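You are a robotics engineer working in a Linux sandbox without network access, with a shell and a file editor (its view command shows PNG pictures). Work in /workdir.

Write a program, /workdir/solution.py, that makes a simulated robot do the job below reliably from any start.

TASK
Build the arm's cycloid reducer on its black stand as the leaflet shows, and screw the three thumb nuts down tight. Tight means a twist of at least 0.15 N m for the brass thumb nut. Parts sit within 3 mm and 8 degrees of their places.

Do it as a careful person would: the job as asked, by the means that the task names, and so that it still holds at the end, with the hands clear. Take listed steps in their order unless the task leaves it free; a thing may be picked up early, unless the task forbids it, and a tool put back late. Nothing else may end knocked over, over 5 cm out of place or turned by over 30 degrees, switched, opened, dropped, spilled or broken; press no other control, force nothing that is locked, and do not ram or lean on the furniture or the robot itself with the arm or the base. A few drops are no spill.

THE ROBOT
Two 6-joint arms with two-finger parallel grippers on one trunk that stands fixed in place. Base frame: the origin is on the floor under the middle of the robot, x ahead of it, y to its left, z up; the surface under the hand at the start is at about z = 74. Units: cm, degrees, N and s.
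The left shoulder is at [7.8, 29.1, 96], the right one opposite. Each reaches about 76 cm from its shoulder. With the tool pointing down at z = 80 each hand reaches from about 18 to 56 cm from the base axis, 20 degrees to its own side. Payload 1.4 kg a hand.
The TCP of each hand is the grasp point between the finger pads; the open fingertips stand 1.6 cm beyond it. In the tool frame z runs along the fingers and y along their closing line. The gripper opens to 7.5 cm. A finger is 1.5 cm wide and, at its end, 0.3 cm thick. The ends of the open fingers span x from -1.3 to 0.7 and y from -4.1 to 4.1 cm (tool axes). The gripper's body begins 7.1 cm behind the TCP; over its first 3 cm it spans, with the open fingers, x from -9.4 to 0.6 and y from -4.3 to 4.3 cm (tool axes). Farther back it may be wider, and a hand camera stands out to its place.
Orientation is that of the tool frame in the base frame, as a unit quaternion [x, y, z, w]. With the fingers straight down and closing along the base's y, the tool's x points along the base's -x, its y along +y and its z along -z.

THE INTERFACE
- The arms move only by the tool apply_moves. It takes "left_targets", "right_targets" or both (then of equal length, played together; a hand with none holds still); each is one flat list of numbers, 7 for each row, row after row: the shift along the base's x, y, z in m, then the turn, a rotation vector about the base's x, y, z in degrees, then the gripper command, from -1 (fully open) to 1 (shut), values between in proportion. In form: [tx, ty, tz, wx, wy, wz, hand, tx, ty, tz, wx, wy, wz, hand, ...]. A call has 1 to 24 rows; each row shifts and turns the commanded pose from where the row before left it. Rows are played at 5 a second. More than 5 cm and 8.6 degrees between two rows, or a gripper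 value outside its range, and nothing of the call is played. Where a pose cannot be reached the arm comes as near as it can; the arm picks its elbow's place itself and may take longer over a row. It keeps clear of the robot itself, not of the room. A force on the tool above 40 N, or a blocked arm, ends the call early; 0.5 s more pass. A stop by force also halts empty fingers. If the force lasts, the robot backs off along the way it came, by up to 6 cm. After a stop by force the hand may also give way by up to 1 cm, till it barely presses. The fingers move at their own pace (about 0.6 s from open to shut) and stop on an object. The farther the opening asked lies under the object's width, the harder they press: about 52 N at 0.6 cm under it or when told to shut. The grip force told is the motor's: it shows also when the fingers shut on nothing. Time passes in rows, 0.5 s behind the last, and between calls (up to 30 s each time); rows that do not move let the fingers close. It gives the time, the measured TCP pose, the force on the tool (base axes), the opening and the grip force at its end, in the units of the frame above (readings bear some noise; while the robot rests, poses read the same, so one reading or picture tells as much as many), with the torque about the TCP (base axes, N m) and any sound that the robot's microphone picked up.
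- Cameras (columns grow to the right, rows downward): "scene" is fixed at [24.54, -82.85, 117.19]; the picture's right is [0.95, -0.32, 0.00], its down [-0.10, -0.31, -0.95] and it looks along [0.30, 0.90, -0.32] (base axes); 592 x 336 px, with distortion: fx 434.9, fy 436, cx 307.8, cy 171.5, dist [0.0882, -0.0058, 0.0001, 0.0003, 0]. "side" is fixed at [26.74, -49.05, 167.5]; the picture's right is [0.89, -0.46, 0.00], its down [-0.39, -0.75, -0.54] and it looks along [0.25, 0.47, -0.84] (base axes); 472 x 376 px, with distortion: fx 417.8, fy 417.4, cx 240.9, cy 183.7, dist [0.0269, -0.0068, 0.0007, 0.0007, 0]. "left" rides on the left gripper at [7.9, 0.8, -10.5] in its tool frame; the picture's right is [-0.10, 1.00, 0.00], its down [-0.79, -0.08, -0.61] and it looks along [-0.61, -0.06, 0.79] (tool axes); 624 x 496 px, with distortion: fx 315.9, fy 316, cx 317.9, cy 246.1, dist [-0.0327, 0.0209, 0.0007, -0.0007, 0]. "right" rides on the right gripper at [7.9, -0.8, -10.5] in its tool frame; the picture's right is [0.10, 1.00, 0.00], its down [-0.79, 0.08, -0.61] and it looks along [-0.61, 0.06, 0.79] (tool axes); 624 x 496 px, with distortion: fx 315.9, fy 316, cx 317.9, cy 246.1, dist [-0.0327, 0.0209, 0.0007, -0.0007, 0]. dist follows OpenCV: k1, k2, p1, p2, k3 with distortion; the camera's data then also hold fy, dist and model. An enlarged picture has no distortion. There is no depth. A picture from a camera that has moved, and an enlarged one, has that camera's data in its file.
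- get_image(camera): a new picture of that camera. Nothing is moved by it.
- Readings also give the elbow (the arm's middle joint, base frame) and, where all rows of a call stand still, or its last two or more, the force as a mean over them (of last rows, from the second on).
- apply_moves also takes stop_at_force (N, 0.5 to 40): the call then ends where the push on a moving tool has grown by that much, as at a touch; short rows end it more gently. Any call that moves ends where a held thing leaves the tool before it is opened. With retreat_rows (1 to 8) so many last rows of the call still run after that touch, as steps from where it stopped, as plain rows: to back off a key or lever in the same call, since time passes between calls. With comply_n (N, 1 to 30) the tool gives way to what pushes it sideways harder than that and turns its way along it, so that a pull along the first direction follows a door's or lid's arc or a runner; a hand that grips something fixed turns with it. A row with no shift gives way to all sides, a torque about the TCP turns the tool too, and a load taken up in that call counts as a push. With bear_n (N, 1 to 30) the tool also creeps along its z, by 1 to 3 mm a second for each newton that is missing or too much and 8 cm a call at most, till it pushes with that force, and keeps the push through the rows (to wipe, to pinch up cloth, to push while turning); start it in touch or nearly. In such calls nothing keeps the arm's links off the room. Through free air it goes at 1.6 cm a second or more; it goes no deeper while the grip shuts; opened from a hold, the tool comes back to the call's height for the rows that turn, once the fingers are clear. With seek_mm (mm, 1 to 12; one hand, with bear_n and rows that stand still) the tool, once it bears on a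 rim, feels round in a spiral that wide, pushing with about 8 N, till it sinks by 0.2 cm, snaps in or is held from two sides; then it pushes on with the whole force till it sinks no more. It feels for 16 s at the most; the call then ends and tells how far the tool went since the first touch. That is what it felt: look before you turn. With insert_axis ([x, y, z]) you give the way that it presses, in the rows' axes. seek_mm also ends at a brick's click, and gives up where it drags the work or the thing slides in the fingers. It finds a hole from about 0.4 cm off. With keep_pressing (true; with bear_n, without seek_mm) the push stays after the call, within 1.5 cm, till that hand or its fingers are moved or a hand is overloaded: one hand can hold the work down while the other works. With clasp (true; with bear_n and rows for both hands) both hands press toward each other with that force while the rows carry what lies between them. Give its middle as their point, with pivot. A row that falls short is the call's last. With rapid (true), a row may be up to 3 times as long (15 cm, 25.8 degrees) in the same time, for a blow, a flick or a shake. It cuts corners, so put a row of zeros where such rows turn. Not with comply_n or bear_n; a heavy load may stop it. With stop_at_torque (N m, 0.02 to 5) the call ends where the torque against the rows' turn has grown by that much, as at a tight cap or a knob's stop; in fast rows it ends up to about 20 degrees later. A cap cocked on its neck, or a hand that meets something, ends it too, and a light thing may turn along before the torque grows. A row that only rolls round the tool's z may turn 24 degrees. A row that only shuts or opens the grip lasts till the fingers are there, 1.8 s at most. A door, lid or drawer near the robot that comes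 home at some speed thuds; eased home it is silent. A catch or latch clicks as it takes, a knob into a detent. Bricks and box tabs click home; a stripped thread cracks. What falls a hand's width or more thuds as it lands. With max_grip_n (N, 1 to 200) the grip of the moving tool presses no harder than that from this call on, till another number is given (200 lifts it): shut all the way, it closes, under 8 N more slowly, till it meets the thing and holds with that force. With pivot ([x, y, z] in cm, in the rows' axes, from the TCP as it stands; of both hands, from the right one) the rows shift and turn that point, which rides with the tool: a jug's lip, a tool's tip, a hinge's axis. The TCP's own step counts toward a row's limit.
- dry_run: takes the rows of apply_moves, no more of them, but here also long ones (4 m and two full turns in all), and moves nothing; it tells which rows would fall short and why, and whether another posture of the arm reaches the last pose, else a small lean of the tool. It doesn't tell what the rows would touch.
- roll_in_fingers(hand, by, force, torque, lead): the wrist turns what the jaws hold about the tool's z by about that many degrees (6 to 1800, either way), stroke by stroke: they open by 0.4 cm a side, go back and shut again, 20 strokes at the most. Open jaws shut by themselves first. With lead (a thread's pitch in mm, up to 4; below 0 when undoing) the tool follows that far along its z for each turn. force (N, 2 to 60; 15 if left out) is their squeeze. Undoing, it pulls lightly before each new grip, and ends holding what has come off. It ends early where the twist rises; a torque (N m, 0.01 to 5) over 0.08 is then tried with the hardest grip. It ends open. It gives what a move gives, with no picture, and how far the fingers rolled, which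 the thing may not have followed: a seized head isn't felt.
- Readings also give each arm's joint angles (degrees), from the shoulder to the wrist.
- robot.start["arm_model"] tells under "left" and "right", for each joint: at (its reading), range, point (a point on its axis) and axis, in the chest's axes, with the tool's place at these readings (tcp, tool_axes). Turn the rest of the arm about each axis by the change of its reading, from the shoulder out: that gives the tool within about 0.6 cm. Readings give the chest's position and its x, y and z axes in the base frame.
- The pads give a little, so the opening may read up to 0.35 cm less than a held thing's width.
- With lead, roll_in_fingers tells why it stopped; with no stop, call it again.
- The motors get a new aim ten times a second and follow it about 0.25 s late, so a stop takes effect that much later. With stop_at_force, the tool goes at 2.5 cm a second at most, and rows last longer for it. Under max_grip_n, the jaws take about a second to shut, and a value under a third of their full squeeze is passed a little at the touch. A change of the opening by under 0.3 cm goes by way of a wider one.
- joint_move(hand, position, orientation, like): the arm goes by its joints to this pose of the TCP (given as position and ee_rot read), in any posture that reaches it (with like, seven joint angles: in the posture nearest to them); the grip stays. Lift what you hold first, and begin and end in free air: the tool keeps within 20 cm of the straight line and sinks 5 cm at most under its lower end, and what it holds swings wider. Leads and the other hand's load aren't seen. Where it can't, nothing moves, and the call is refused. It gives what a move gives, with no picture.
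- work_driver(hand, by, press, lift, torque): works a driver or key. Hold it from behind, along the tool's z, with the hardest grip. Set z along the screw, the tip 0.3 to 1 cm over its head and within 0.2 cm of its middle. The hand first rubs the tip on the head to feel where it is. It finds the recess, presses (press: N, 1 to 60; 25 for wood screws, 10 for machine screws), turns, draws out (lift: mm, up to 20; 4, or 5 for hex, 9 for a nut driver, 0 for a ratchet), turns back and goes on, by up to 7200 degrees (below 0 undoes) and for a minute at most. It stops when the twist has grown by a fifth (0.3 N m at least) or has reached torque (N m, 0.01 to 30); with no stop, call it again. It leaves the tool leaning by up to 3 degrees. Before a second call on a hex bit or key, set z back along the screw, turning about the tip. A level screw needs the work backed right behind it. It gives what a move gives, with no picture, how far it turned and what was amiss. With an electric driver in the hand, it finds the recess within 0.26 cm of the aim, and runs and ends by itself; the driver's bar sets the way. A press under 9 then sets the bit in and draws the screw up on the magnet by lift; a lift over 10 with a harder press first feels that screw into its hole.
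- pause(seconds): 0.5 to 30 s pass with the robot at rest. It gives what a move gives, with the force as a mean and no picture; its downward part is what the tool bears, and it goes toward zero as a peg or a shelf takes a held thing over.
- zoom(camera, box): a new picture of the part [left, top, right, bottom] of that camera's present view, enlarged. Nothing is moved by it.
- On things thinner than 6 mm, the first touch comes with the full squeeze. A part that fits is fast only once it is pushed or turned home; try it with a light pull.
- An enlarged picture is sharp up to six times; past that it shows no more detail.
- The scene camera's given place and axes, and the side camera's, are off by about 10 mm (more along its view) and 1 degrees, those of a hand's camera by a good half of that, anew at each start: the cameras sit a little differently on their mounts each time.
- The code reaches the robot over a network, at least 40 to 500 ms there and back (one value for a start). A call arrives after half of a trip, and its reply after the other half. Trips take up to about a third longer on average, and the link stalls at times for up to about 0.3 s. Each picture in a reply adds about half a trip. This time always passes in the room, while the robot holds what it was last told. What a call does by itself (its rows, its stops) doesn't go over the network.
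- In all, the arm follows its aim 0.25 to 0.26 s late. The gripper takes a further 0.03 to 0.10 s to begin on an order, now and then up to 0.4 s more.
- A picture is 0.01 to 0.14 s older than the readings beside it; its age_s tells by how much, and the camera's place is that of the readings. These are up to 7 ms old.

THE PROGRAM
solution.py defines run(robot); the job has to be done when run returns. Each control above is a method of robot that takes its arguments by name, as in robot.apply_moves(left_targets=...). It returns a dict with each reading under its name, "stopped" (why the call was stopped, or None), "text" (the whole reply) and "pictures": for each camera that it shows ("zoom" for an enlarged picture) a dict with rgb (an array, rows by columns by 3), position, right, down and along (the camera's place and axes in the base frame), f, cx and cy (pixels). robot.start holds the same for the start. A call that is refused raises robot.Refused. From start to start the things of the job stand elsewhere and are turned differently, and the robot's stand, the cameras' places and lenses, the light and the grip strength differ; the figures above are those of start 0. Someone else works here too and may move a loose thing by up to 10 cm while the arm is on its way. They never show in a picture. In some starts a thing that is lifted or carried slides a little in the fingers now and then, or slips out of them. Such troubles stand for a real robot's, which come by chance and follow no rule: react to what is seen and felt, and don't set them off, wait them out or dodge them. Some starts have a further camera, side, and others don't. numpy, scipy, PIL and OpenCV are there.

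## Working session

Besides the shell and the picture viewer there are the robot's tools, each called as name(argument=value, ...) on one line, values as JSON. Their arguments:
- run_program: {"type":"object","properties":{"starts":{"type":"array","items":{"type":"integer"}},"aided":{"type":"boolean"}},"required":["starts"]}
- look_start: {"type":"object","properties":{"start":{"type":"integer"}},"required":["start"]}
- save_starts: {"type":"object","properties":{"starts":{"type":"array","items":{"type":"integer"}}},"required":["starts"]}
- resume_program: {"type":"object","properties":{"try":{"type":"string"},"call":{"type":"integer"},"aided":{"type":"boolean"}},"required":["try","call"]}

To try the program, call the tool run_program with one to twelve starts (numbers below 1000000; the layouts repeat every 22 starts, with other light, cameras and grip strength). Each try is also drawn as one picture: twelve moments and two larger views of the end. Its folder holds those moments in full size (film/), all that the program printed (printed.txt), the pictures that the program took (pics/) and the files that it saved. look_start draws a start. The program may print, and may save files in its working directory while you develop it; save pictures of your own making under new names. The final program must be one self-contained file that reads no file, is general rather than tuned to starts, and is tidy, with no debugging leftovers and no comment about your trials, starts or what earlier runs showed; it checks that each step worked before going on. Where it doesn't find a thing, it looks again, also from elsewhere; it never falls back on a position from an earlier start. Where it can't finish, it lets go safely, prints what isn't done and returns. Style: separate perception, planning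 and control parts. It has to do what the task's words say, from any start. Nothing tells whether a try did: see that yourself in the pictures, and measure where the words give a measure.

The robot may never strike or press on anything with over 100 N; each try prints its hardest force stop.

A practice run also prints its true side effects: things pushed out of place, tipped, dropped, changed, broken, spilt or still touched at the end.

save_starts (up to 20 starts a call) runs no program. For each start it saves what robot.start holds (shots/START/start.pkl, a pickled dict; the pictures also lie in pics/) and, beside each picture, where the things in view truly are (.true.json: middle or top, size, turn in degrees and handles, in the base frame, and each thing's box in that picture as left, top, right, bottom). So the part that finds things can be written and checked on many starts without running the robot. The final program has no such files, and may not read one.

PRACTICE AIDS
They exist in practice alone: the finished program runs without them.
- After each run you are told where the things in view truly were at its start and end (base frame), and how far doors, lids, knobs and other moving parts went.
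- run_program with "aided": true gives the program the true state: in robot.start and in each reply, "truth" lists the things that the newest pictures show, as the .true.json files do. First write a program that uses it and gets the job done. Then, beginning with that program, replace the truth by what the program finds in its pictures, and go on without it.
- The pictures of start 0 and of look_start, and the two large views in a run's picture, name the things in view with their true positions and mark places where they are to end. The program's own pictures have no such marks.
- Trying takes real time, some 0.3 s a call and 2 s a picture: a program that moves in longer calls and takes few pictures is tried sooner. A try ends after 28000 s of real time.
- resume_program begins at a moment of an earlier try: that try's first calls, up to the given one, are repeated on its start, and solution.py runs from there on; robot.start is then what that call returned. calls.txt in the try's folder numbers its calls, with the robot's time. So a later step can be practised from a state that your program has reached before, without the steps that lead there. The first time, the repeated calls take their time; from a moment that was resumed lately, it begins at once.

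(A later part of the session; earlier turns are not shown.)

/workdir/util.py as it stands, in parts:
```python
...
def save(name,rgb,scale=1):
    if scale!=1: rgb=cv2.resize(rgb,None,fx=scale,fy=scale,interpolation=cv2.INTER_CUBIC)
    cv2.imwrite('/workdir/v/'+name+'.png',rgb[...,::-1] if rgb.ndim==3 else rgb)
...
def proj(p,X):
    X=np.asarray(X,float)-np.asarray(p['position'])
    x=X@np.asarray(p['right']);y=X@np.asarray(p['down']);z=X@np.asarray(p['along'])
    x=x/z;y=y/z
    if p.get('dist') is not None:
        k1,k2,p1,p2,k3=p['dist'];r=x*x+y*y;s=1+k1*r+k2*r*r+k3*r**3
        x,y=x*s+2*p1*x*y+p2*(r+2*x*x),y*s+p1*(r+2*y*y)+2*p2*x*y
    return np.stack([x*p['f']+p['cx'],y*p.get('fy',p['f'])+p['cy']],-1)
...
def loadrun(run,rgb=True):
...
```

View /workdir/v/z0.png

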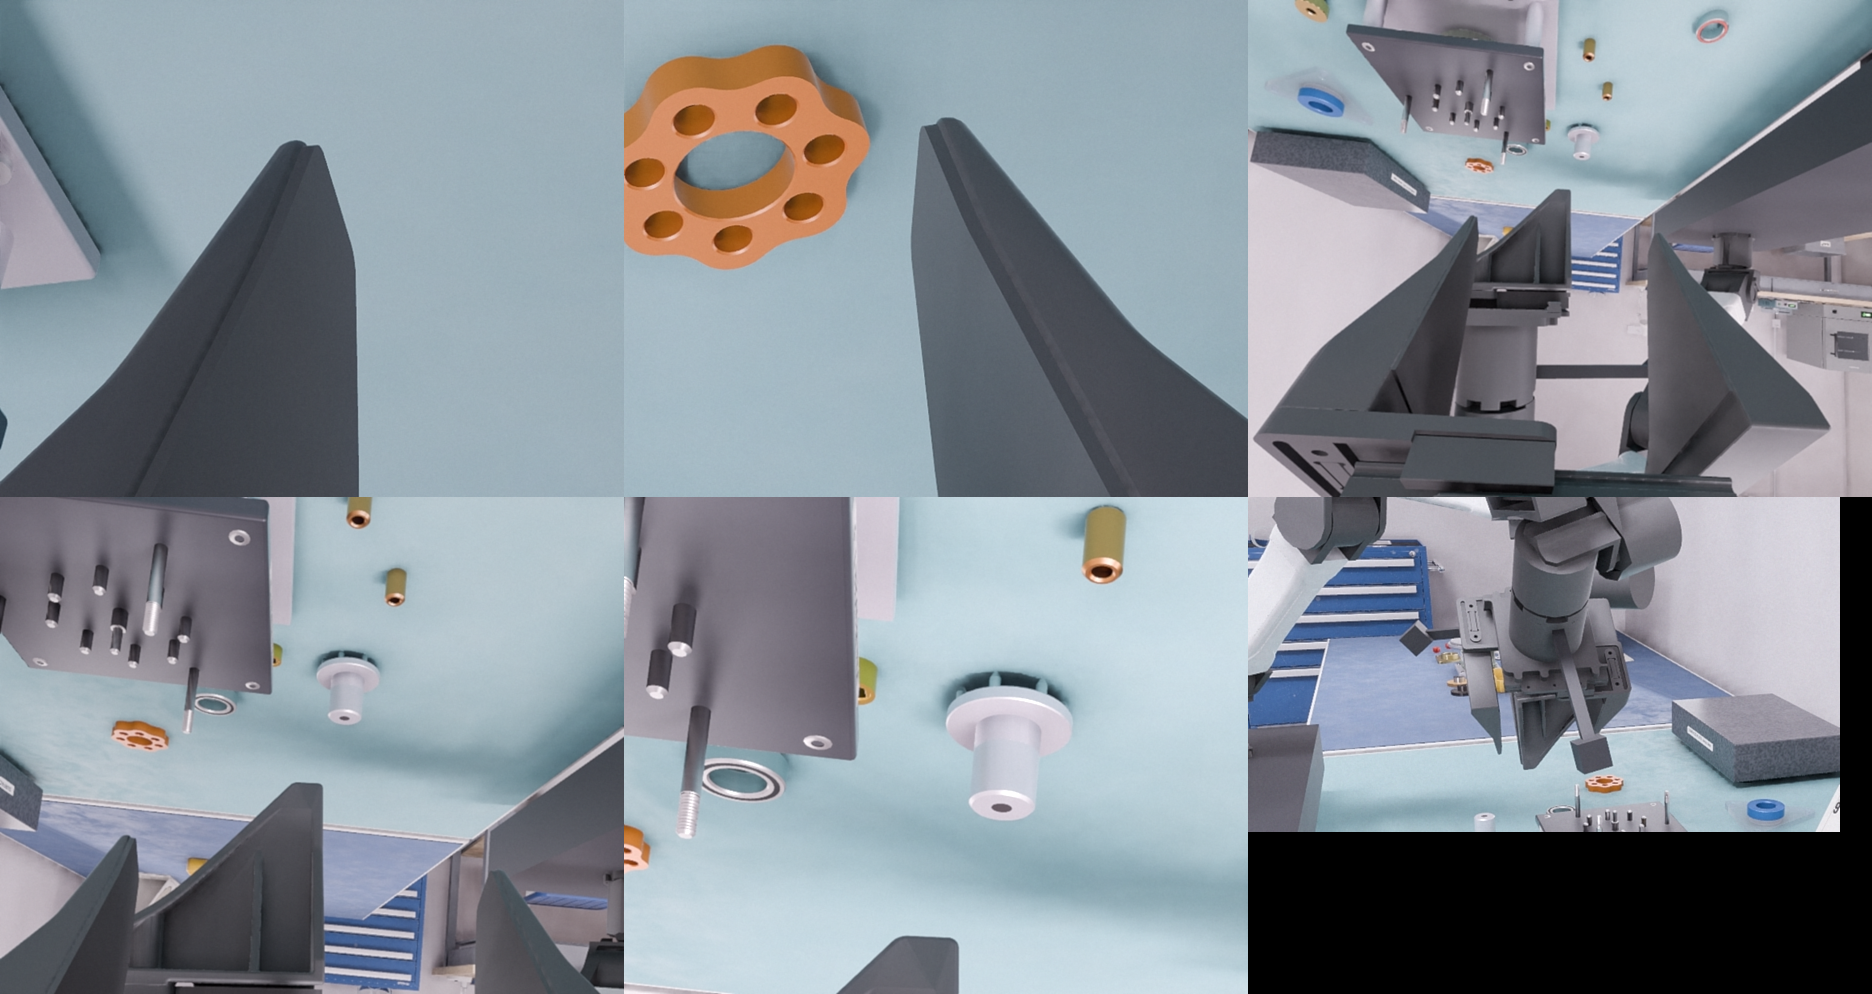

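View /workdir/v/z1.png

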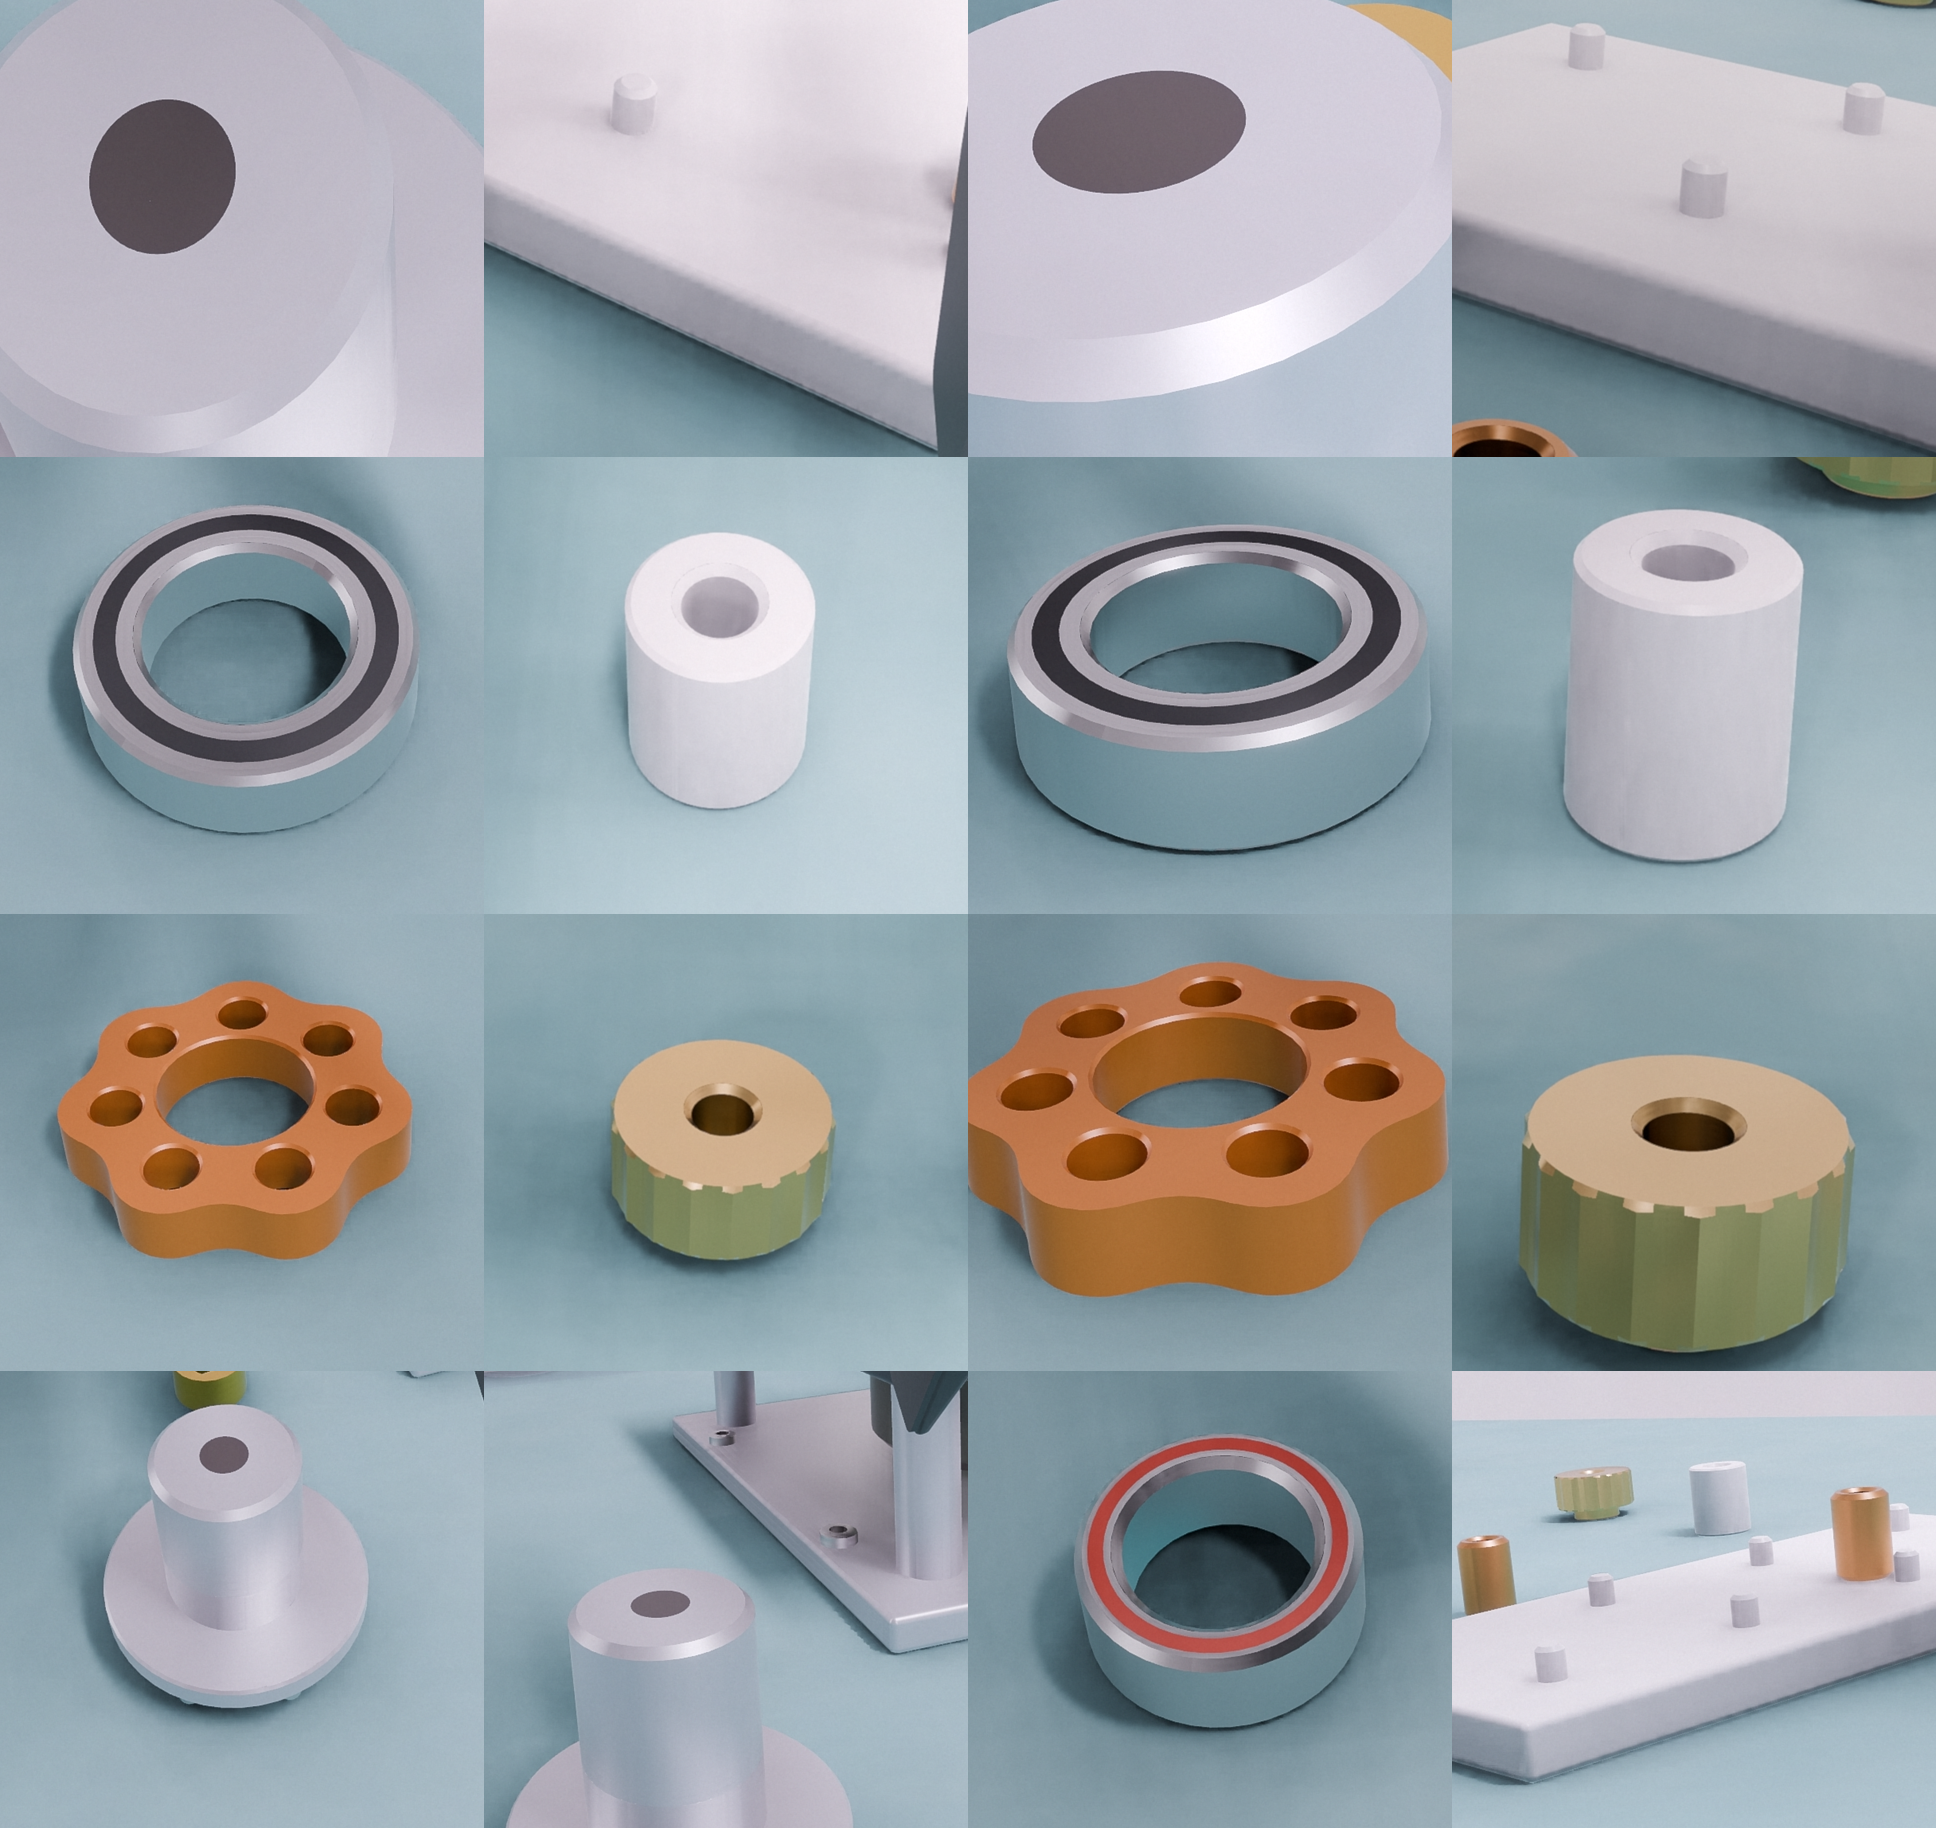

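```bash
cd /workdir; mkdir -p src; cat > src/00_head.py <<'E'
"""Assembles the cycloid reducer on its stand and tightens the three thumb nuts.

The file has five parts: geometry, models of the things, perception, planning and control;
the job itself comes last. Lengths are in cm, angles in radians, poses are 4 x 4 matrices.
"""
import itertools

import cv2
import numpy as np
from scipy.optimize import least_squares
from scipy.spatial import ConvexHull
from scipy.spatial.transform import Rotation

cv2.setNumThreads(1)

E
cat > src/10_geom.py <<'E'
# ======================================================================================
# Geometry
# ======================================================================================

DEG = np.pi / 180
EX, EY, EZ = np.eye(3)
HANDS = ("left", "right")


def turn(vector):
    """Rotation matrix of a rotation vector."""
    return cv2.Rodrigues(np.asarray(vector, float))[0]


def turn_vector(matrix):
    return Rotation.from_matrix(matrix[:3, :3]).as_rotvec()


def pose(rotation=None, place=(0, 0, 0)):
    result = np.eye(4)
    if rotation is not None:
        result[:3, :3] = rotation
    result[:3, 3] = place
    return result


def upright(place, yaw=0.0):
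    return pose(turn(EZ * yaw), place)


def inverse(frame):
    return pose(frame[:3, :3].T, -frame[:3, :3].T @ frame[:3, 3])


def carry(frame, points):
    """Points given in a frame, expressed in that frame's parent."""
    return np.asarray(points, float) @ frame[:3, :3].T + frame[:3, 3]


def shifted(frame, shift):
    return pose(frame[:3, :3], frame[:3, 3] + shift)


def nudged(frame, step):
    """The frame after a shift (step[:3]) and a turn (step[3:]) in its own axes."""
    return frame @ pose(turn(step[3:]), step[:3])


def difference(frame, other):
    """The step that nudges the frame onto the other."""
    relative = inverse(frame) @ other
    return np.r_[relative[:3, 3], turn_vector(relative)]


def between(first, last, share):
    return nudged(first, difference(first, last) * share)


def length(vectors):
    return np.linalg.norm(vectors, axis=-1)


def unit(vectors):
    return vectors / np.maximum(length(vectors), 1e-9)[..., None]


def heading(vector):
    return np.arctan2(vector[1], vector[0])


def toward(angle):
    return np.stack([np.cos(angle), np.sin(angle), np.zeros_like(angle)], -1)


def wrap(angle, period=2 * np.pi):
    return (angle + period / 2) % period - period / 2


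def lean(frame):
    """Angle between the frame's z axis and its parent's."""
    return np.arccos(np.clip(frame[2, 2], -1, 1))


def hand_axes(yaw, tilt, roll=0.0):
    """Tool orientation with the fingers tilted from straight down toward the heading yaw."""
    return turn(EZ * yaw) @ turn(-EY * tilt) @ np.diag([-1.0, 1.0, -1.0]) @ turn(EZ * roll)


class Kinematics:
    """One arm. Its joints are: base turn, shoulder, elbow, wrist pitch, wrist yaw and roll."""

    AXES = np.array([EZ, EY, EY, EY, EZ, EX])
    LINKS = np.array([[2, 0, 0], [0, 0, 26.4], [24.5, 0, 6], [7.4, 0, 0], [0, 0, 0], [16.63, 0, -4.4]])
    TOOL = np.array([[0.0, 0, 1], [0, 1, 0], [-1, 0, 0]])

    def __init__(self, hand):
        self.side = 1 if hand == "left" else -1
        self.base = np.array([6.0, 30.0 * self.side, 96.0])
        self.limits = DEG * np.array([[-145, 145], [-88, 118], [-76, 85], [-88, 88], [-88, 88], [-118, 118]])
        along = unit(np.array([-0.61, -0.06 * self.side, 0.79]))
        right = unit(np.cross(along, EZ))
        self.mount = pose(np.c_[right, np.cross(along, right), along], [7.9, 0.8 * self.side, -10.5])

    def from_reading(self, angles):
        turn_, shoulder, _, elbow, pitch, yaw, roll = angles
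        return DEG * np.array([-self.side * turn_, shoulder, elbow - 90, pitch,
                               self.side * (yaw - 90), -self.side * roll])

    def chain(self, joints):
        """Each joint's place and axis, and the tool's pose."""
        rotation, place = np.eye(3), self.base
        places, axes = np.empty((6, 3)), np.empty((6, 3))
        for index in range(6):
            places[index], axes[index] = place, rotation @ self.AXES[index]
            rotation = rotation @ turn(self.AXES[index] * joints[index])
            place = place + rotation @ self.LINKS[index]
        return places, axes, pose(rotation @ self.TOOL, place)

    def forward(self, joints):
        return self.chain(joints)[2]

    def solve(self, tool):
        """Joint angles for tool poses (one or an array of them); NaN where out of reach."""
        axes = tool[..., :3, :3] @ self.TOOL.T
        wrist = tool[..., :3, 3] - axes @ self.LINKS[5] - self.base
        base = np.arctan2(wrist[..., 1], wrist[..., 0])
        cos, sin = np.cos(base)[..., None], np.sin(base)[..., None]
        ahead = cos * axes[..., 0, :] + sin * axes[..., 1, :]
        across = cos * axes[..., 1, :] - sin * axes[..., 0, :]
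        pitch = np.arctan2(-axes[..., 2, 0], ahead[..., 0])
        yaw = np.arcsin(np.clip(across[..., 0], -1, 1))
        roll = np.arctan2(-across[..., 2], across[..., 1])
        out = length(wrist[..., :2]) - self.LINKS[0, 0] - self.LINKS[3, 0] * np.cos(pitch)
        up = wrist[..., 2] + self.LINKS[3, 0] * np.sin(pitch)
        upper, lower, span = length(self.LINKS[1]), length(self.LINKS[2]), np.hypot(out, up)
        with np.errstate(invalid="ignore"):
            bend = np.arccos((span ** 2 - upper ** 2 - lower ** 2) / (2 * upper * lower))
        shoulder = np.arctan2(out, up) - np.arctan2(lower * np.sin(bend), upper + lower * np.cos(bend))
        elbow = bend - np.arctan2(self.LINKS[2, 0], self.LINKS[2, 2])
        return np.stack([base, shoulder, elbow, pitch - shoulder - elbow, yaw, roll], -1)

    def room(self, joints):
        """The smallest angle that any joint has left to its limit; negative if there is none."""
        left = np.minimum(joints - self.limits[:, 0], self.limits[:, 1] - joints)
        return np.nan_to_num(left, nan=-1.0).min(-1)


E
cat > src/20_body.py <<'E'
# ======================================================================================
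# Models of the things
# ======================================================================================

class Shape:
    """What a thing looks like (edges) and what room it takes (upright tubes, convex blocks)."""

    def __init__(self, step):
        self.step = step
        self.points, self.tangents, self.bright = np.zeros((3, 0, 3))
        self.walls = np.zeros((0, 4))
        self.tubes = np.zeros((0, 6))
        self.blocks = []

    def curve(self, points, tangents, bright=0.0):
        """Edge samples; bright points to the brighter side where that is known."""
        self.points = np.vstack([self.points, points])
        self.tangents = np.vstack([self.tangents, np.broadcast_to(tangents, points.shape)])
        self.bright = np.vstack([self.bright, np.broadcast_to(bright, points.shape)])
        return self

    def ring(self, radius, height, at=(0, 0), outside=0, count=None):
        """A level circular edge; outside is 1 if it is brighter outside, -1 if inside."""
        count = count or max(12, int(2 * np.pi * radius / self.step))
        outward = toward((np.arange(count) + 0.5) * 2 * np.pi / count)
        return self.curve([at[0], at[1], height] + radius * outward, np.cross(EZ, outward), outside * outward)

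    def line(self, start, end, bright=0.0, count=None):
        start, end = np.asarray(start, float), np.asarray(end, float)
        count = count or max(2, int(length(end - start) / self.step))
        shares = (np.arange(count)[:, None] + 0.5) / count
        return self.curve(start + shares * (end - start), unit(end - start), bright)

    def tube(self, inner, outer, low, high, at=(0, 0)):
        self.tubes = np.vstack([self.tubes, [at[0], at[1], inner, outer, low, high]])
        return self

    def wall(self, radius, low, high, at=(0, 0), count=None):
        """The two straight outlines of an upright cylinder."""
        count = count or max(2, int((high - low) / self.step))
        heights = low + (np.arange(count) + 0.5) / count * (high - low)
        self.walls = np.vstack([self.walls] + [[at[0], at[1], z, side * radius] for z in heights for side in (1, -1)])
        return self

    def block(self, corners):
        self.blocks.append(np.unique(ConvexHull(corners).equations.round(6), axis=0))
        return self

    def edges(self, eye):
        """Points, tangents and bright sides of all edges for an eye given in the thing's frame."""
        if not len(self.walls):
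            return self.points, self.tangents, self.bright
        centres, radii = self.walls[:, :3], self.walls[:, 3]
        sight = eye[:2] - centres[:, :2]
        spread = np.sign(radii) * np.arccos(np.minimum(np.abs(radii) / length(sight), 1))
        outline = centres + np.abs(radii)[:, None] * toward(heading(sight.T) + spread)
        return (np.vstack([self.points, outline]), np.vstack([self.tangents, np.tile(EZ, (len(radii), 1))]),
                np.vstack([self.bright, np.zeros_like(outline)]))

    def hides(self, points, eye, margin):
        """Which of the points this thing, grown by the margin, hides from the eye."""
        rays = eye - points
        rays[np.abs(rays) < 1e-9] = 1e-9
        hidden = np.zeros(len(points), bool)
        if len(self.tubes):
            x, y, inner, outer, low, high = self.tubes.T[:, :, None]
            ends = np.stack([low - margin - points[:, 2], high + margin - points[:, 2]]) / rays[:, 2]
            enter, leave = np.maximum(ends.min(0), 0), np.minimum(ends.max(0), 1)
            dx, dy = points[:, 0] - x, points[:, 1] - y
            nearest = np.clip(-(dx * rays[:, 0] + dy * rays[:, 1]) / (rays[:, :2] ** 2).sum(1), enter, leave)
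            radii = [np.hypot(dx + at * rays[:, 0], dy + at * rays[:, 1]) for at in (nearest, enter, leave)]
            hidden = ((enter < leave) & (radii[0] < outer + margin)
                      & (np.maximum(radii[1], radii[2]) > inner - margin)).any(0)
        for planes in self.blocks:
            rate = rays @ planes[:, :3].T + 1e-12
            crossing = -(points @ planes[:, :3].T + planes[:, 3] - margin) / rate
            enter = np.where(rate < 0, crossing, 0).max(1).clip(0)
            hidden |= enter < np.where(rate > 0, crossing, 1).min(1)
        return hidden

    def distance(self, points):
        """How far each point is from the thing; negative inside."""
        result = np.full(len(points), np.inf)
        if len(self.tubes):
            x, y, inner, outer, low, high = self.tubes.T[:, :, None]
            radius = np.hypot(points[:, 0] - x, points[:, 1] - y)
            beside = np.maximum(radius - outer, np.where(inner > 0, inner - radius, -np.inf))
            over = np.maximum(points[:, 2] - high, low - points[:, 2])
            result = (np.hypot(beside.clip(0), over.clip(0)) + np.minimum(np.maximum(beside, over), 0)).min(0)
        for planes in self.blocks:
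            result = np.minimum(result, (points @ planes[:, :3].T + planes[:, 3]).max(1))
        return result


def box_corners(low, high):
    return np.array(list(itertools.product(*zip(low, high))), float)


E
cat > src/30_vision.py <<'E'
# ======================================================================================
# Perception
# ======================================================================================

class View:
    """An undistorted picture with its camera's lens and pose."""

    def __init__(self, picture, camera):
        self.rgb = np.ascontiguousarray(picture["rgb"], np.uint8)
        self.focus = float(picture["f"])
        self.centre = np.array([picture["cx"], picture["cy"]], float)
        self.size = np.array(self.rgb.shape[1::-1])
        self.camera = camera
        self.smooth = cv2.GaussianBlur(self.rgb.astype(np.float32), (0, 0), 0.6)
        self._grain = {}

    @property
    def eye(self):
        return self.camera[:3, 3]

    def pixels(self, local):
        """Pixels of points given in the camera's frame."""
        return local[..., :2] / np.maximum(local[..., 2:], 1e-3) * self.focus + self.centre

    def project(self, points):
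        return self.pixels(carry(inverse(self.camera), points))

    def shows(self, pixels, border=3):
        return ((pixels >= border) & (pixels < self.size - 1 - border)).all(-1)

    def rays(self, pixels):
        flat = (np.asarray(pixels, float) - self.centre) / self.focus
        return np.concatenate([flat, np.ones_like(flat[..., :1])], -1) @ self.camera[:3, :3].T

    def on_level(self, pixels, height):
        rays = self.rays(pixels)
        return self.eye + rays * (height - self.eye[2]) / np.minimum(rays[..., 2:], -1e-3)

    def colours(self, pixels):
        grid = np.asarray(pixels, np.float32)
        rows = grid.reshape(len(grid), -1, 2)
        found = cv2.remap(self.smooth, rows, None, cv2.INTER_LINEAR, borderMode=cv2.BORDER_REPLICATE)
        return found.reshape(grid.shape[:-1] + (3,))

    def grain(self, shrink):
        """Edge directions as double-angle vectors of length up to one, in a shrunk picture."""
        if shrink not in self._grain:
            width, height = self.size // shrink
            small = cv2.resize(self.smooth[:height * shrink, :width * shrink], (width, height),
                               interpolation=cv2.INTER_AREA)
            gx, gy = cv2.Scharr(small, -1, 1, 0) / 32, cv2.Scharr(small, -1, 0, 1) / 32
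            xx, yy, xy = (cv2.transform(a * b, np.ones((1, 3))) for a, b in ((gx, gx), (gy, gy), (gx, gy)))
            total = xx + yy + 7.0 ** 2
            self._grain[shrink] = cv2.GaussianBlur(np.dstack([(xx - yy) / total, 2 * xy / total]), (0, 0), 0.6)
        return self._grain[shrink]


class Outline:
    """The edges of a shape at a pose that a view should show, given what stands in the way."""

    def __init__(self, view, shape, frame, others=(), border=3):
        points, tangents, bright = shape.edges(carry(inverse(frame), view.eye))
        self.relative = inverse(view.camera) @ frame
        pixels = view.pixels(carry(self.relative, points))
        index = np.nonzero(view.shows(pixels, border))[0]
        index = index[~shape.hides(points[index], carry(inverse(frame), view.eye), -0.012)]
        for other, where in others:
            back = inverse(where)
            index = index[~other.hides(carry(back @ frame, points[index]), carry(back, view.eye), 0.04)]
        self.index, self.points, self.pixels = index, points[index], pixels[index]
        along = unit(view.pixels(carry(self.relative, self.points + 0.01 * tangents[index])) - self.pixels)
        self.normals = along[:, ::-1] * [1, -1]
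        brighter = view.pixels(carry(self.relative, self.points + 0.01 * bright[index])) - self.pixels
        self.signs = np.sign((brighter * self.normals).sum(1).round(6))

    def crossings(self, view, reach, keep=5):
        """Offsets along each normal at which the picture has an edge, and a weight for each."""
        offsets = np.arange(-reach - 1.5, reach + 1.75, 0.5)
        grid = self.pixels[:, None] + offsets[:, None] * self.normals[:, None]
        along = (self.normals[:, ::-1] * [1, -1])[:, None]
        profile = sum(view.colours(grid + side * along) for side in (-1, 0, 1)) / 3
        slope = profile[:, 2:] - profile[:, :-2]
        slope = (slope[:, :-2] + 2 * slope[:, 1:-1] + slope[:, 2:]) / 4
        strength = length(slope) * (slope.sum(2) * self.signs[:, None] >= 0)
        before, here, after = strength[:, :-2], strength[:, 1:-1], strength[:, 2:]
        peaks = np.where((here > before) & (here >= after) & (here > 2.5), here, 0)
        places = offsets[3:-3] + 0.25 * (after - before) / np.maximum(2 * here - before - after, 1e-6)
        best = np.argsort(-peaks, 1)[:, :keep]
        peaks, places = np.take_along_axis(peaks, best, 1), np.take_along_axis(places, best, 1)
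        return np.where(peaks > 0, places, 0), peaks ** 2 / (peaks ** 2 + 9.0 ** 2)


class Fit:
    """A thing's pose as found in a picture. support is the share of its edges that were seen."""

    def __init__(self, frame, support=0.0, count=0, spread=None):
        self.frame, self.support, self.count = frame, support, count
        self.spread = np.eye(6) if spread is None else spread


def leeway(shift, tilt, yaw):
    """Covariance of a pose in its own axes, from standard deviations."""
    deviations = np.r_[np.broadcast_to(shift, 3), np.broadcast_to(tilt, 2), yaw]
    return np.diag(np.maximum(deviations, 1e-5) ** 2)


def search(view, shape, frames, radius, others=(), shrink=2, keep=1):
    """Slides the outline of each pose over the picture; gives the best (score, pose) pairs."""
    reach = int(radius / shrink) + 1
    grain = cv2.copyMakeBorder(view.grain(shrink), *[reach + 1] * 4, cv2.BORDER_CONSTANT, value=0)
    found = []
    for frame in frames:
        outline = Outline(view, shape, frame, others)
        if len(outline.points) < 12:
            continue
        cells = np.round((outline.pixels + 0.5) / shrink - 0.5).astype(int)
        low, high = cells.min(0), cells.max(0) + 1
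        template = np.zeros((high[1] - low[1], high[0] - low[0], 2), np.float32)
        x, y = outline.normals.T
        np.add.at(template, (cells[:, 1] - low[1], cells[:, 0] - low[0]), np.c_[x * x - y * y, 2 * x * y])
        window = grain[low[1] + 1:high[1] + 2 * reach + 1, low[0] + 1:high[0] + 2 * reach + 1]
        _, score, _, at = cv2.minMaxLoc(cv2.matchTemplate(window, template, cv2.TM_CCORR))
        depth = carry(outline.relative, outline.points.mean(0))[2]
        shift = view.camera[:3, :2] @ (np.array(at) - reach) * shrink * depth / view.focus
        found.append((score / len(cells), shifted(frame, shift)))
    return sorted(found, key=lambda pair: -pair[0])[:keep]


def refine(view, shape, frame, spread, others=(), expected=None, reaches=(6, 3)):
    """Fits a pose to the picture's edges. spread is its covariance about the expected pose."""
    expected = frame if expected is None else expected
    prior = np.linalg.inv(spread)
    for reach in reaches:
        outline = Outline(view, shape, frame, others)
        if len(outline.points) < 12:
            return Fit(frame)
        offsets, strengths = outline.crossings(view, reach)
        rows = np.arange(len(offsets))
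        for width in np.geomspace(reach / 2, max(reach / 6, 0.55), 5):
            relative = inverse(view.camera) @ frame
            local = carry(relative, outline.points)
            misses = offsets - ((view.pixels(local) - outline.pixels) * outline.normals).sum(1)[:, None]
            weights = strengths * np.exp(-0.5 * (misses / width) ** 2)
            chosen = weights.argmax(1)
            weight, miss = weights[rows, chosen], misses[rows, chosen]
            pull = np.c_[outline.normals, -(outline.normals * local[:, :2]).sum(1) / local[:, 2]]
            pull = (pull * view.focus / local[:, 2:]) @ relative[:3, :3]
            jacobian = np.c_[pull, np.cross(outline.points, pull)]
            information = jacobian.T @ (weight[:, None] * jacobian) + prior
            step = np.linalg.solve(information, jacobian.T @ (weight * miss) - prior @ difference(expected, frame))
            frame = nudged(frame, step)
    support = (strengths * np.exp(-0.5 * (misses / 0.7) ** 2)).max(1).mean()
    return Fit(frame, support, len(rows), np.linalg.inv(information))


def at_depths(view, frame, offsets):
    """Copies of a pose moved along the line of sight."""
    sight = unit(frame[:3, 3] - view.eye)
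    return [shifted(frame, sight * offset) for offset in offsets]


def locate(view, shape, frames, radius, spread, others=(), shrink=2, keep=2):
    """The best fit near any of the given poses; radius is how far off they may be, in pixels."""
    fits = [refine(view, shape, frame, spread, others, reaches=(3 * shrink, 3))
            for _, frame in search(view, shape, frames, radius, others, shrink, keep)]
    return max(fits, key=lambda fit: fit.support, default=Fit(frames[0]))


E
cat > build.sh <<'E'
#!/bin/bash
# lib.py = all sources; "final" also writes solution.py
cd /workdir; cat src/*.py > lib.py
if [ "$1" = final ]; then cp lib.py solution.py; fi
E
chmod +x build.sh; ./build.sh
cat > tune.py <<'E'
import os; os.environ['OPENBLAS_NUM_THREADS']='1'
from util import *
from lib import *
np.set_printoptions(precision=3,suppress=True,linewidth=170)
def campose(p):
    u,_,v=np.linalg.svd(np.c_[p['right'],p['down'],p['along']]); return pose(u@v,p['position'])
def mkview(p): return View(p,campose(p))
def draw(view,items,others=(),crop=None,scale=1):
    im=cv2.resize(view.rgb,None,fx=scale,fy=scale,interpolation=cv2.INTER_CUBIC); P=[]
    for shape,frame in items:
        o=Outline(view,shape,frame,others)
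        if not len(o.points): continue
        off,w=o.crossings(view,3); s=(w*np.exp(-.5*(off/.7)**2)).max(1)
        for p,k in zip(o.pixels,s):
            q=np.round((p+.5)*scale-.5).astype(int); im[q[1]:q[1]+2,q[0]:q[0]+2]=(0,255,0) if k>.4 else (255,0,0)
        P.append(o.pixels)
    if crop and P:
        P=np.vstack(P)*scale; c=(P.min(0)+P.max(0))/2; h=max((P.max(0)-P.min(0)).max()*.6,20)
        im=cv2.warpAffine(im,np.array([[-crop/2/h,0,crop/2+c[0]*crop/2/h],[0,-crop/2/h,crop/2+c[1]*crop/2/h]]),(crop,crop))
    return im
def tune(make,params,sig,data,spread,reaches=(4,3,2,2),groups=None,exp=None):
    """data: list of [view, frame, arg]; make(params,arg)->Shape with a fixed number of samples"""
    params=np.array(params,float); p0=params.copy(); n=len(params); sig=np.maximum(np.broadcast_to(sig,n),1e-6)
    groups=groups or list(range(len(data))); G=max(groups)+1
    exp=exp or [d[1].copy() for d in data]
    for reach in reaches:
        H=np.zeros((n+6*G,)*2); b=np.zeros(n+6*G); H[:n,:n]=np.diag(1/sig**2); b[:n]=-(params-p0)/sig**2
        cache={}; sup=[]; seen=set()
        for d,g,e in zip(data,groups,exp):
            view,frame,arg=d
            if arg not in cache: cache[arg]=[make(params,arg)]+[make(params+1e-4*k,arg) for k in np.eye(n)]
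            sh=cache[arg]; o=Outline(view,sh[0],frame); off,w=o.crossings(view,reach+1)
            w=w*np.exp(-.5*(off/(reach/3))**2); c=w.argmax(1); r=np.arange(len(c)); w=w[r,c]; m=off[r,c]; sup.append(w.mean())
            local=carry(o.relative,o.points)
            pull=np.c_[o.normals,-(o.normals*local[:,:2]).sum(1)/local[:,2]]; pull=(pull*view.focus/local[:,2:])@o.relative[:3,:3]
            eye=carry(inverse(frame),view.eye)
            Jp=np.array([((s.edges(eye)[0][o.index]-o.points)*pull).sum(1)/1e-4 for s in sh[1:]]).T
            J=np.c_[Jp,pull,np.cross(o.points,pull)]; ix=np.r_[:n,n+6*g:n+6*g+6]
            H[np.ix_(ix,ix)]+=J.T@(w[:,None]*J); b[ix]+=J.T@(w*m)
            if g not in seen:
                seen.add(g); pr=np.linalg.inv(spread(d) if callable(spread) else spread); H[np.ix_(ix[n:],ix[n:])]+=pr; b[ix[n:]]-=pr@difference(e,frame)
        x=np.linalg.solve(H,b); params+=x[:n]
        for d,g in zip(data,groups): d[1]=nudged(d[1],x[n+6*g:n+6*g+6])
    print('support',np.mean(sup).round(3),np.min(sup).round(3)); print('params',params); print('sd    ',np.sqrt(np.diag(np.linalg.inv(H))[:n]))
    return params
E
cat > t3.py <<'E'
from tune import *
import time
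def mk(m,arg=None):
    R,ph,pr,pc,pt, sx,so,si,sz, SR,sh,sr,st, hw,hz, gh,gr, dh,dr,th=m
    s=Shape(0.15)
    for k in range(8):
        at=R*toward(k*np.pi/4)
        s.ring(pr,ph-pc,at,-1,14).ring(pt,ph,at,0,10).tube(0,pr,0,ph-pc,at).tube(0,pt,0,ph,at).wall(pr,0.1,0.9,at,3).ring(pr,0,at,1,10)
    s.ring(gr,gh-.1,(0,0),-1,14).ring(gr-.1,gh,count=10).tube(0,gr,0,gh-.1).tube(0,gr-.1,0,gh).tube(0,dr,0,dh).ring(dr,dh,outside=-1,count=16)
    for k in range(3):
        at=SR*toward(k*2*np.pi/3)
        s.wall(sr,2.7,3.7,at,6).tube(0,sr,0,sh-.12,at).ring(st,sh,at,0,10).ring(sr,th,at,0,12)
    for a,b in ((1,1),(1,-1),(-1,-1),(-1,1)):
        s.ring(so,sz,(a*sx,b*sx),-1,20).ring(si,sz,(a*sx,b*sx),1,12)
    for k in range(4):
        u=toward(k*np.pi/2);v=np.cross(EZ,u)
        s.line(u*hw-7*v+hz*EZ,u*hw+7*v+hz*EZ,u,25)
    s.block(box_corners([-7.6,-7.6,-.8],[7.6,7.6,-.1]))
    return s
m=[3.4,1.15,.3,.12,.18, 6.65,.5,.22,0.02, 6.2,3.96,.3,.18, 7.75,-.03, 2.22,.25, 1.0,.4,2.6]
S=mk(m); data=[]; meta=[]
t0=time.time()
for s in (0,22,44,66,88,110):
    L=loadrun('006_start%d'%s); k=0
    for n,kw,r,dt in L:
        if n!='zoom': last=r; continue
        k+=1
        if (k-1)%20<4 or (k-1)%20==6: continue
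        v=mkview(r['pictures']['zoom']); F=upright([48.9,6.3,80.2]); h=kw['camera']
        if (k-1)%20==4: fr=[f for a in (-4,0,4) for b in (-4,0,4) for c in (-5,0,5) for f in at_depths(v,pose(turn(np.array([a,b,c])*DEG),F[:3,3]),(-1,0,1))]
        else: fr=[f for a,b in ((0,0),(2,0),(-2,0),(0,2),(0,-2)) for c in (-2,0,2) for f in at_depths(v,nudged(first,np.array([0,0,0,a,b,c])*DEG),(-.5,0,.5))]
        f=locate(v,S,fr,100,leeway(1,.1,.1),shrink=4,keep=3)
        if (k-1)%20==4: first=f.frame
        print(round(f.support,2),end=' ')
        if f.support>.25: data.append([v,f.frame,None]); meta.append((s,h,last,(k-1)%20))
    print(time.time()-t0)
sig=np.full(len(m),.1); sig[0]=0
m=tune(mk,m,sig,data,leeway(1,.1,.1),reaches=(5,4,3,3,2,2,2,2))
pickle.dump([(mm,d[0].camera,d[1]) for mm,d in zip(meta,data)],open('stand_fits.pkl','wb'))
save('z0',grid([draw(d[0],[(mk(m),d[1])],scale=1.5) for d in (data[1],data[24])],2))
E
python t3.py
```

```text
0.56 0.55 0.55 0.59 0.59 0.58 0.55 0.55 0.59 0.58 0.58 0.56 0.58 0.42 0.57 0.54 0.54 0.55 0.56 0.55 0.56 0.56 0.56 0.52 0.59 0.56 0.55 0.58 0.37 0.51 5.576056241989136
0.56 0.57 0.56 0.59 0.59 0.57 0.55 0.55 0.58 0.6 0.55 0.55 0.6 0.39 0.56 0.54 0.55 0.55 0.55 0.55 0.55 0.54 0.54 0.55 0.57 0.58 0.59 0.57 0.34 0.54 10.962233543395996
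0.54 0.52 0.52 0.55 0.55 0.55 0.53 0.52 0.55 0.56 0.57 0.53 0.57 0.37 0.56 0.53 0.54 0.54 0.53 0.54 0.54 0.53 0.54 0.51 0.61 0.55 0.53 0.58 0.31 0.54 16.272791624069214
0.63 0.62 0.63 0.63 0.64 0.64 0.61 0.61 0.64 0.64 0.61 0.61 0.64 0.43 0.59 0.6 0.59 0.6 0.61 0.6 0.61 0.6 0.59 0.55 0.63 0.63 0.61 0.61 0.42 0.55 21.451887369155884
0.52 0.54 0.53 0.54 0.54 0.55 0.54 0.53 0.57 0.55 0.56 0.53 0.55 0.41 0.53 0.55 0.57 0.56 0.57 0.56 0.57 0.55 0.55 0.56 0.57 0.62 0.61 0.62 0.35 0.55 26.85082745552063
0.5 0.49 0.49 0.52 0.51 0.49 0.47 0.48 0.52 0.52 0.51 0.5 0.51 0.35 0.5 0.57 0.57 0.57 0.59 0.6 0.59 0.57 0.57 0.54 0.65 0.59 0.59 0.61 0.41 0.57 32.326905727386475
support 0.748 0.517
params [ 3.4    1.21   0.301  0.144  0.183  6.598  0.449  0.197  0.016  6.198  4.01   0.303  0.199  7.786 -0.135  2.302  0.255  0.981  0.402  2.722]
sd     [0.    0.001 0.    0.001 0.    0.001 0.001 0.001 0.001 0.001 0.001 0.    0.001 0.001 0.001 0.001 0.001 0.002 0.001 0.002]
```

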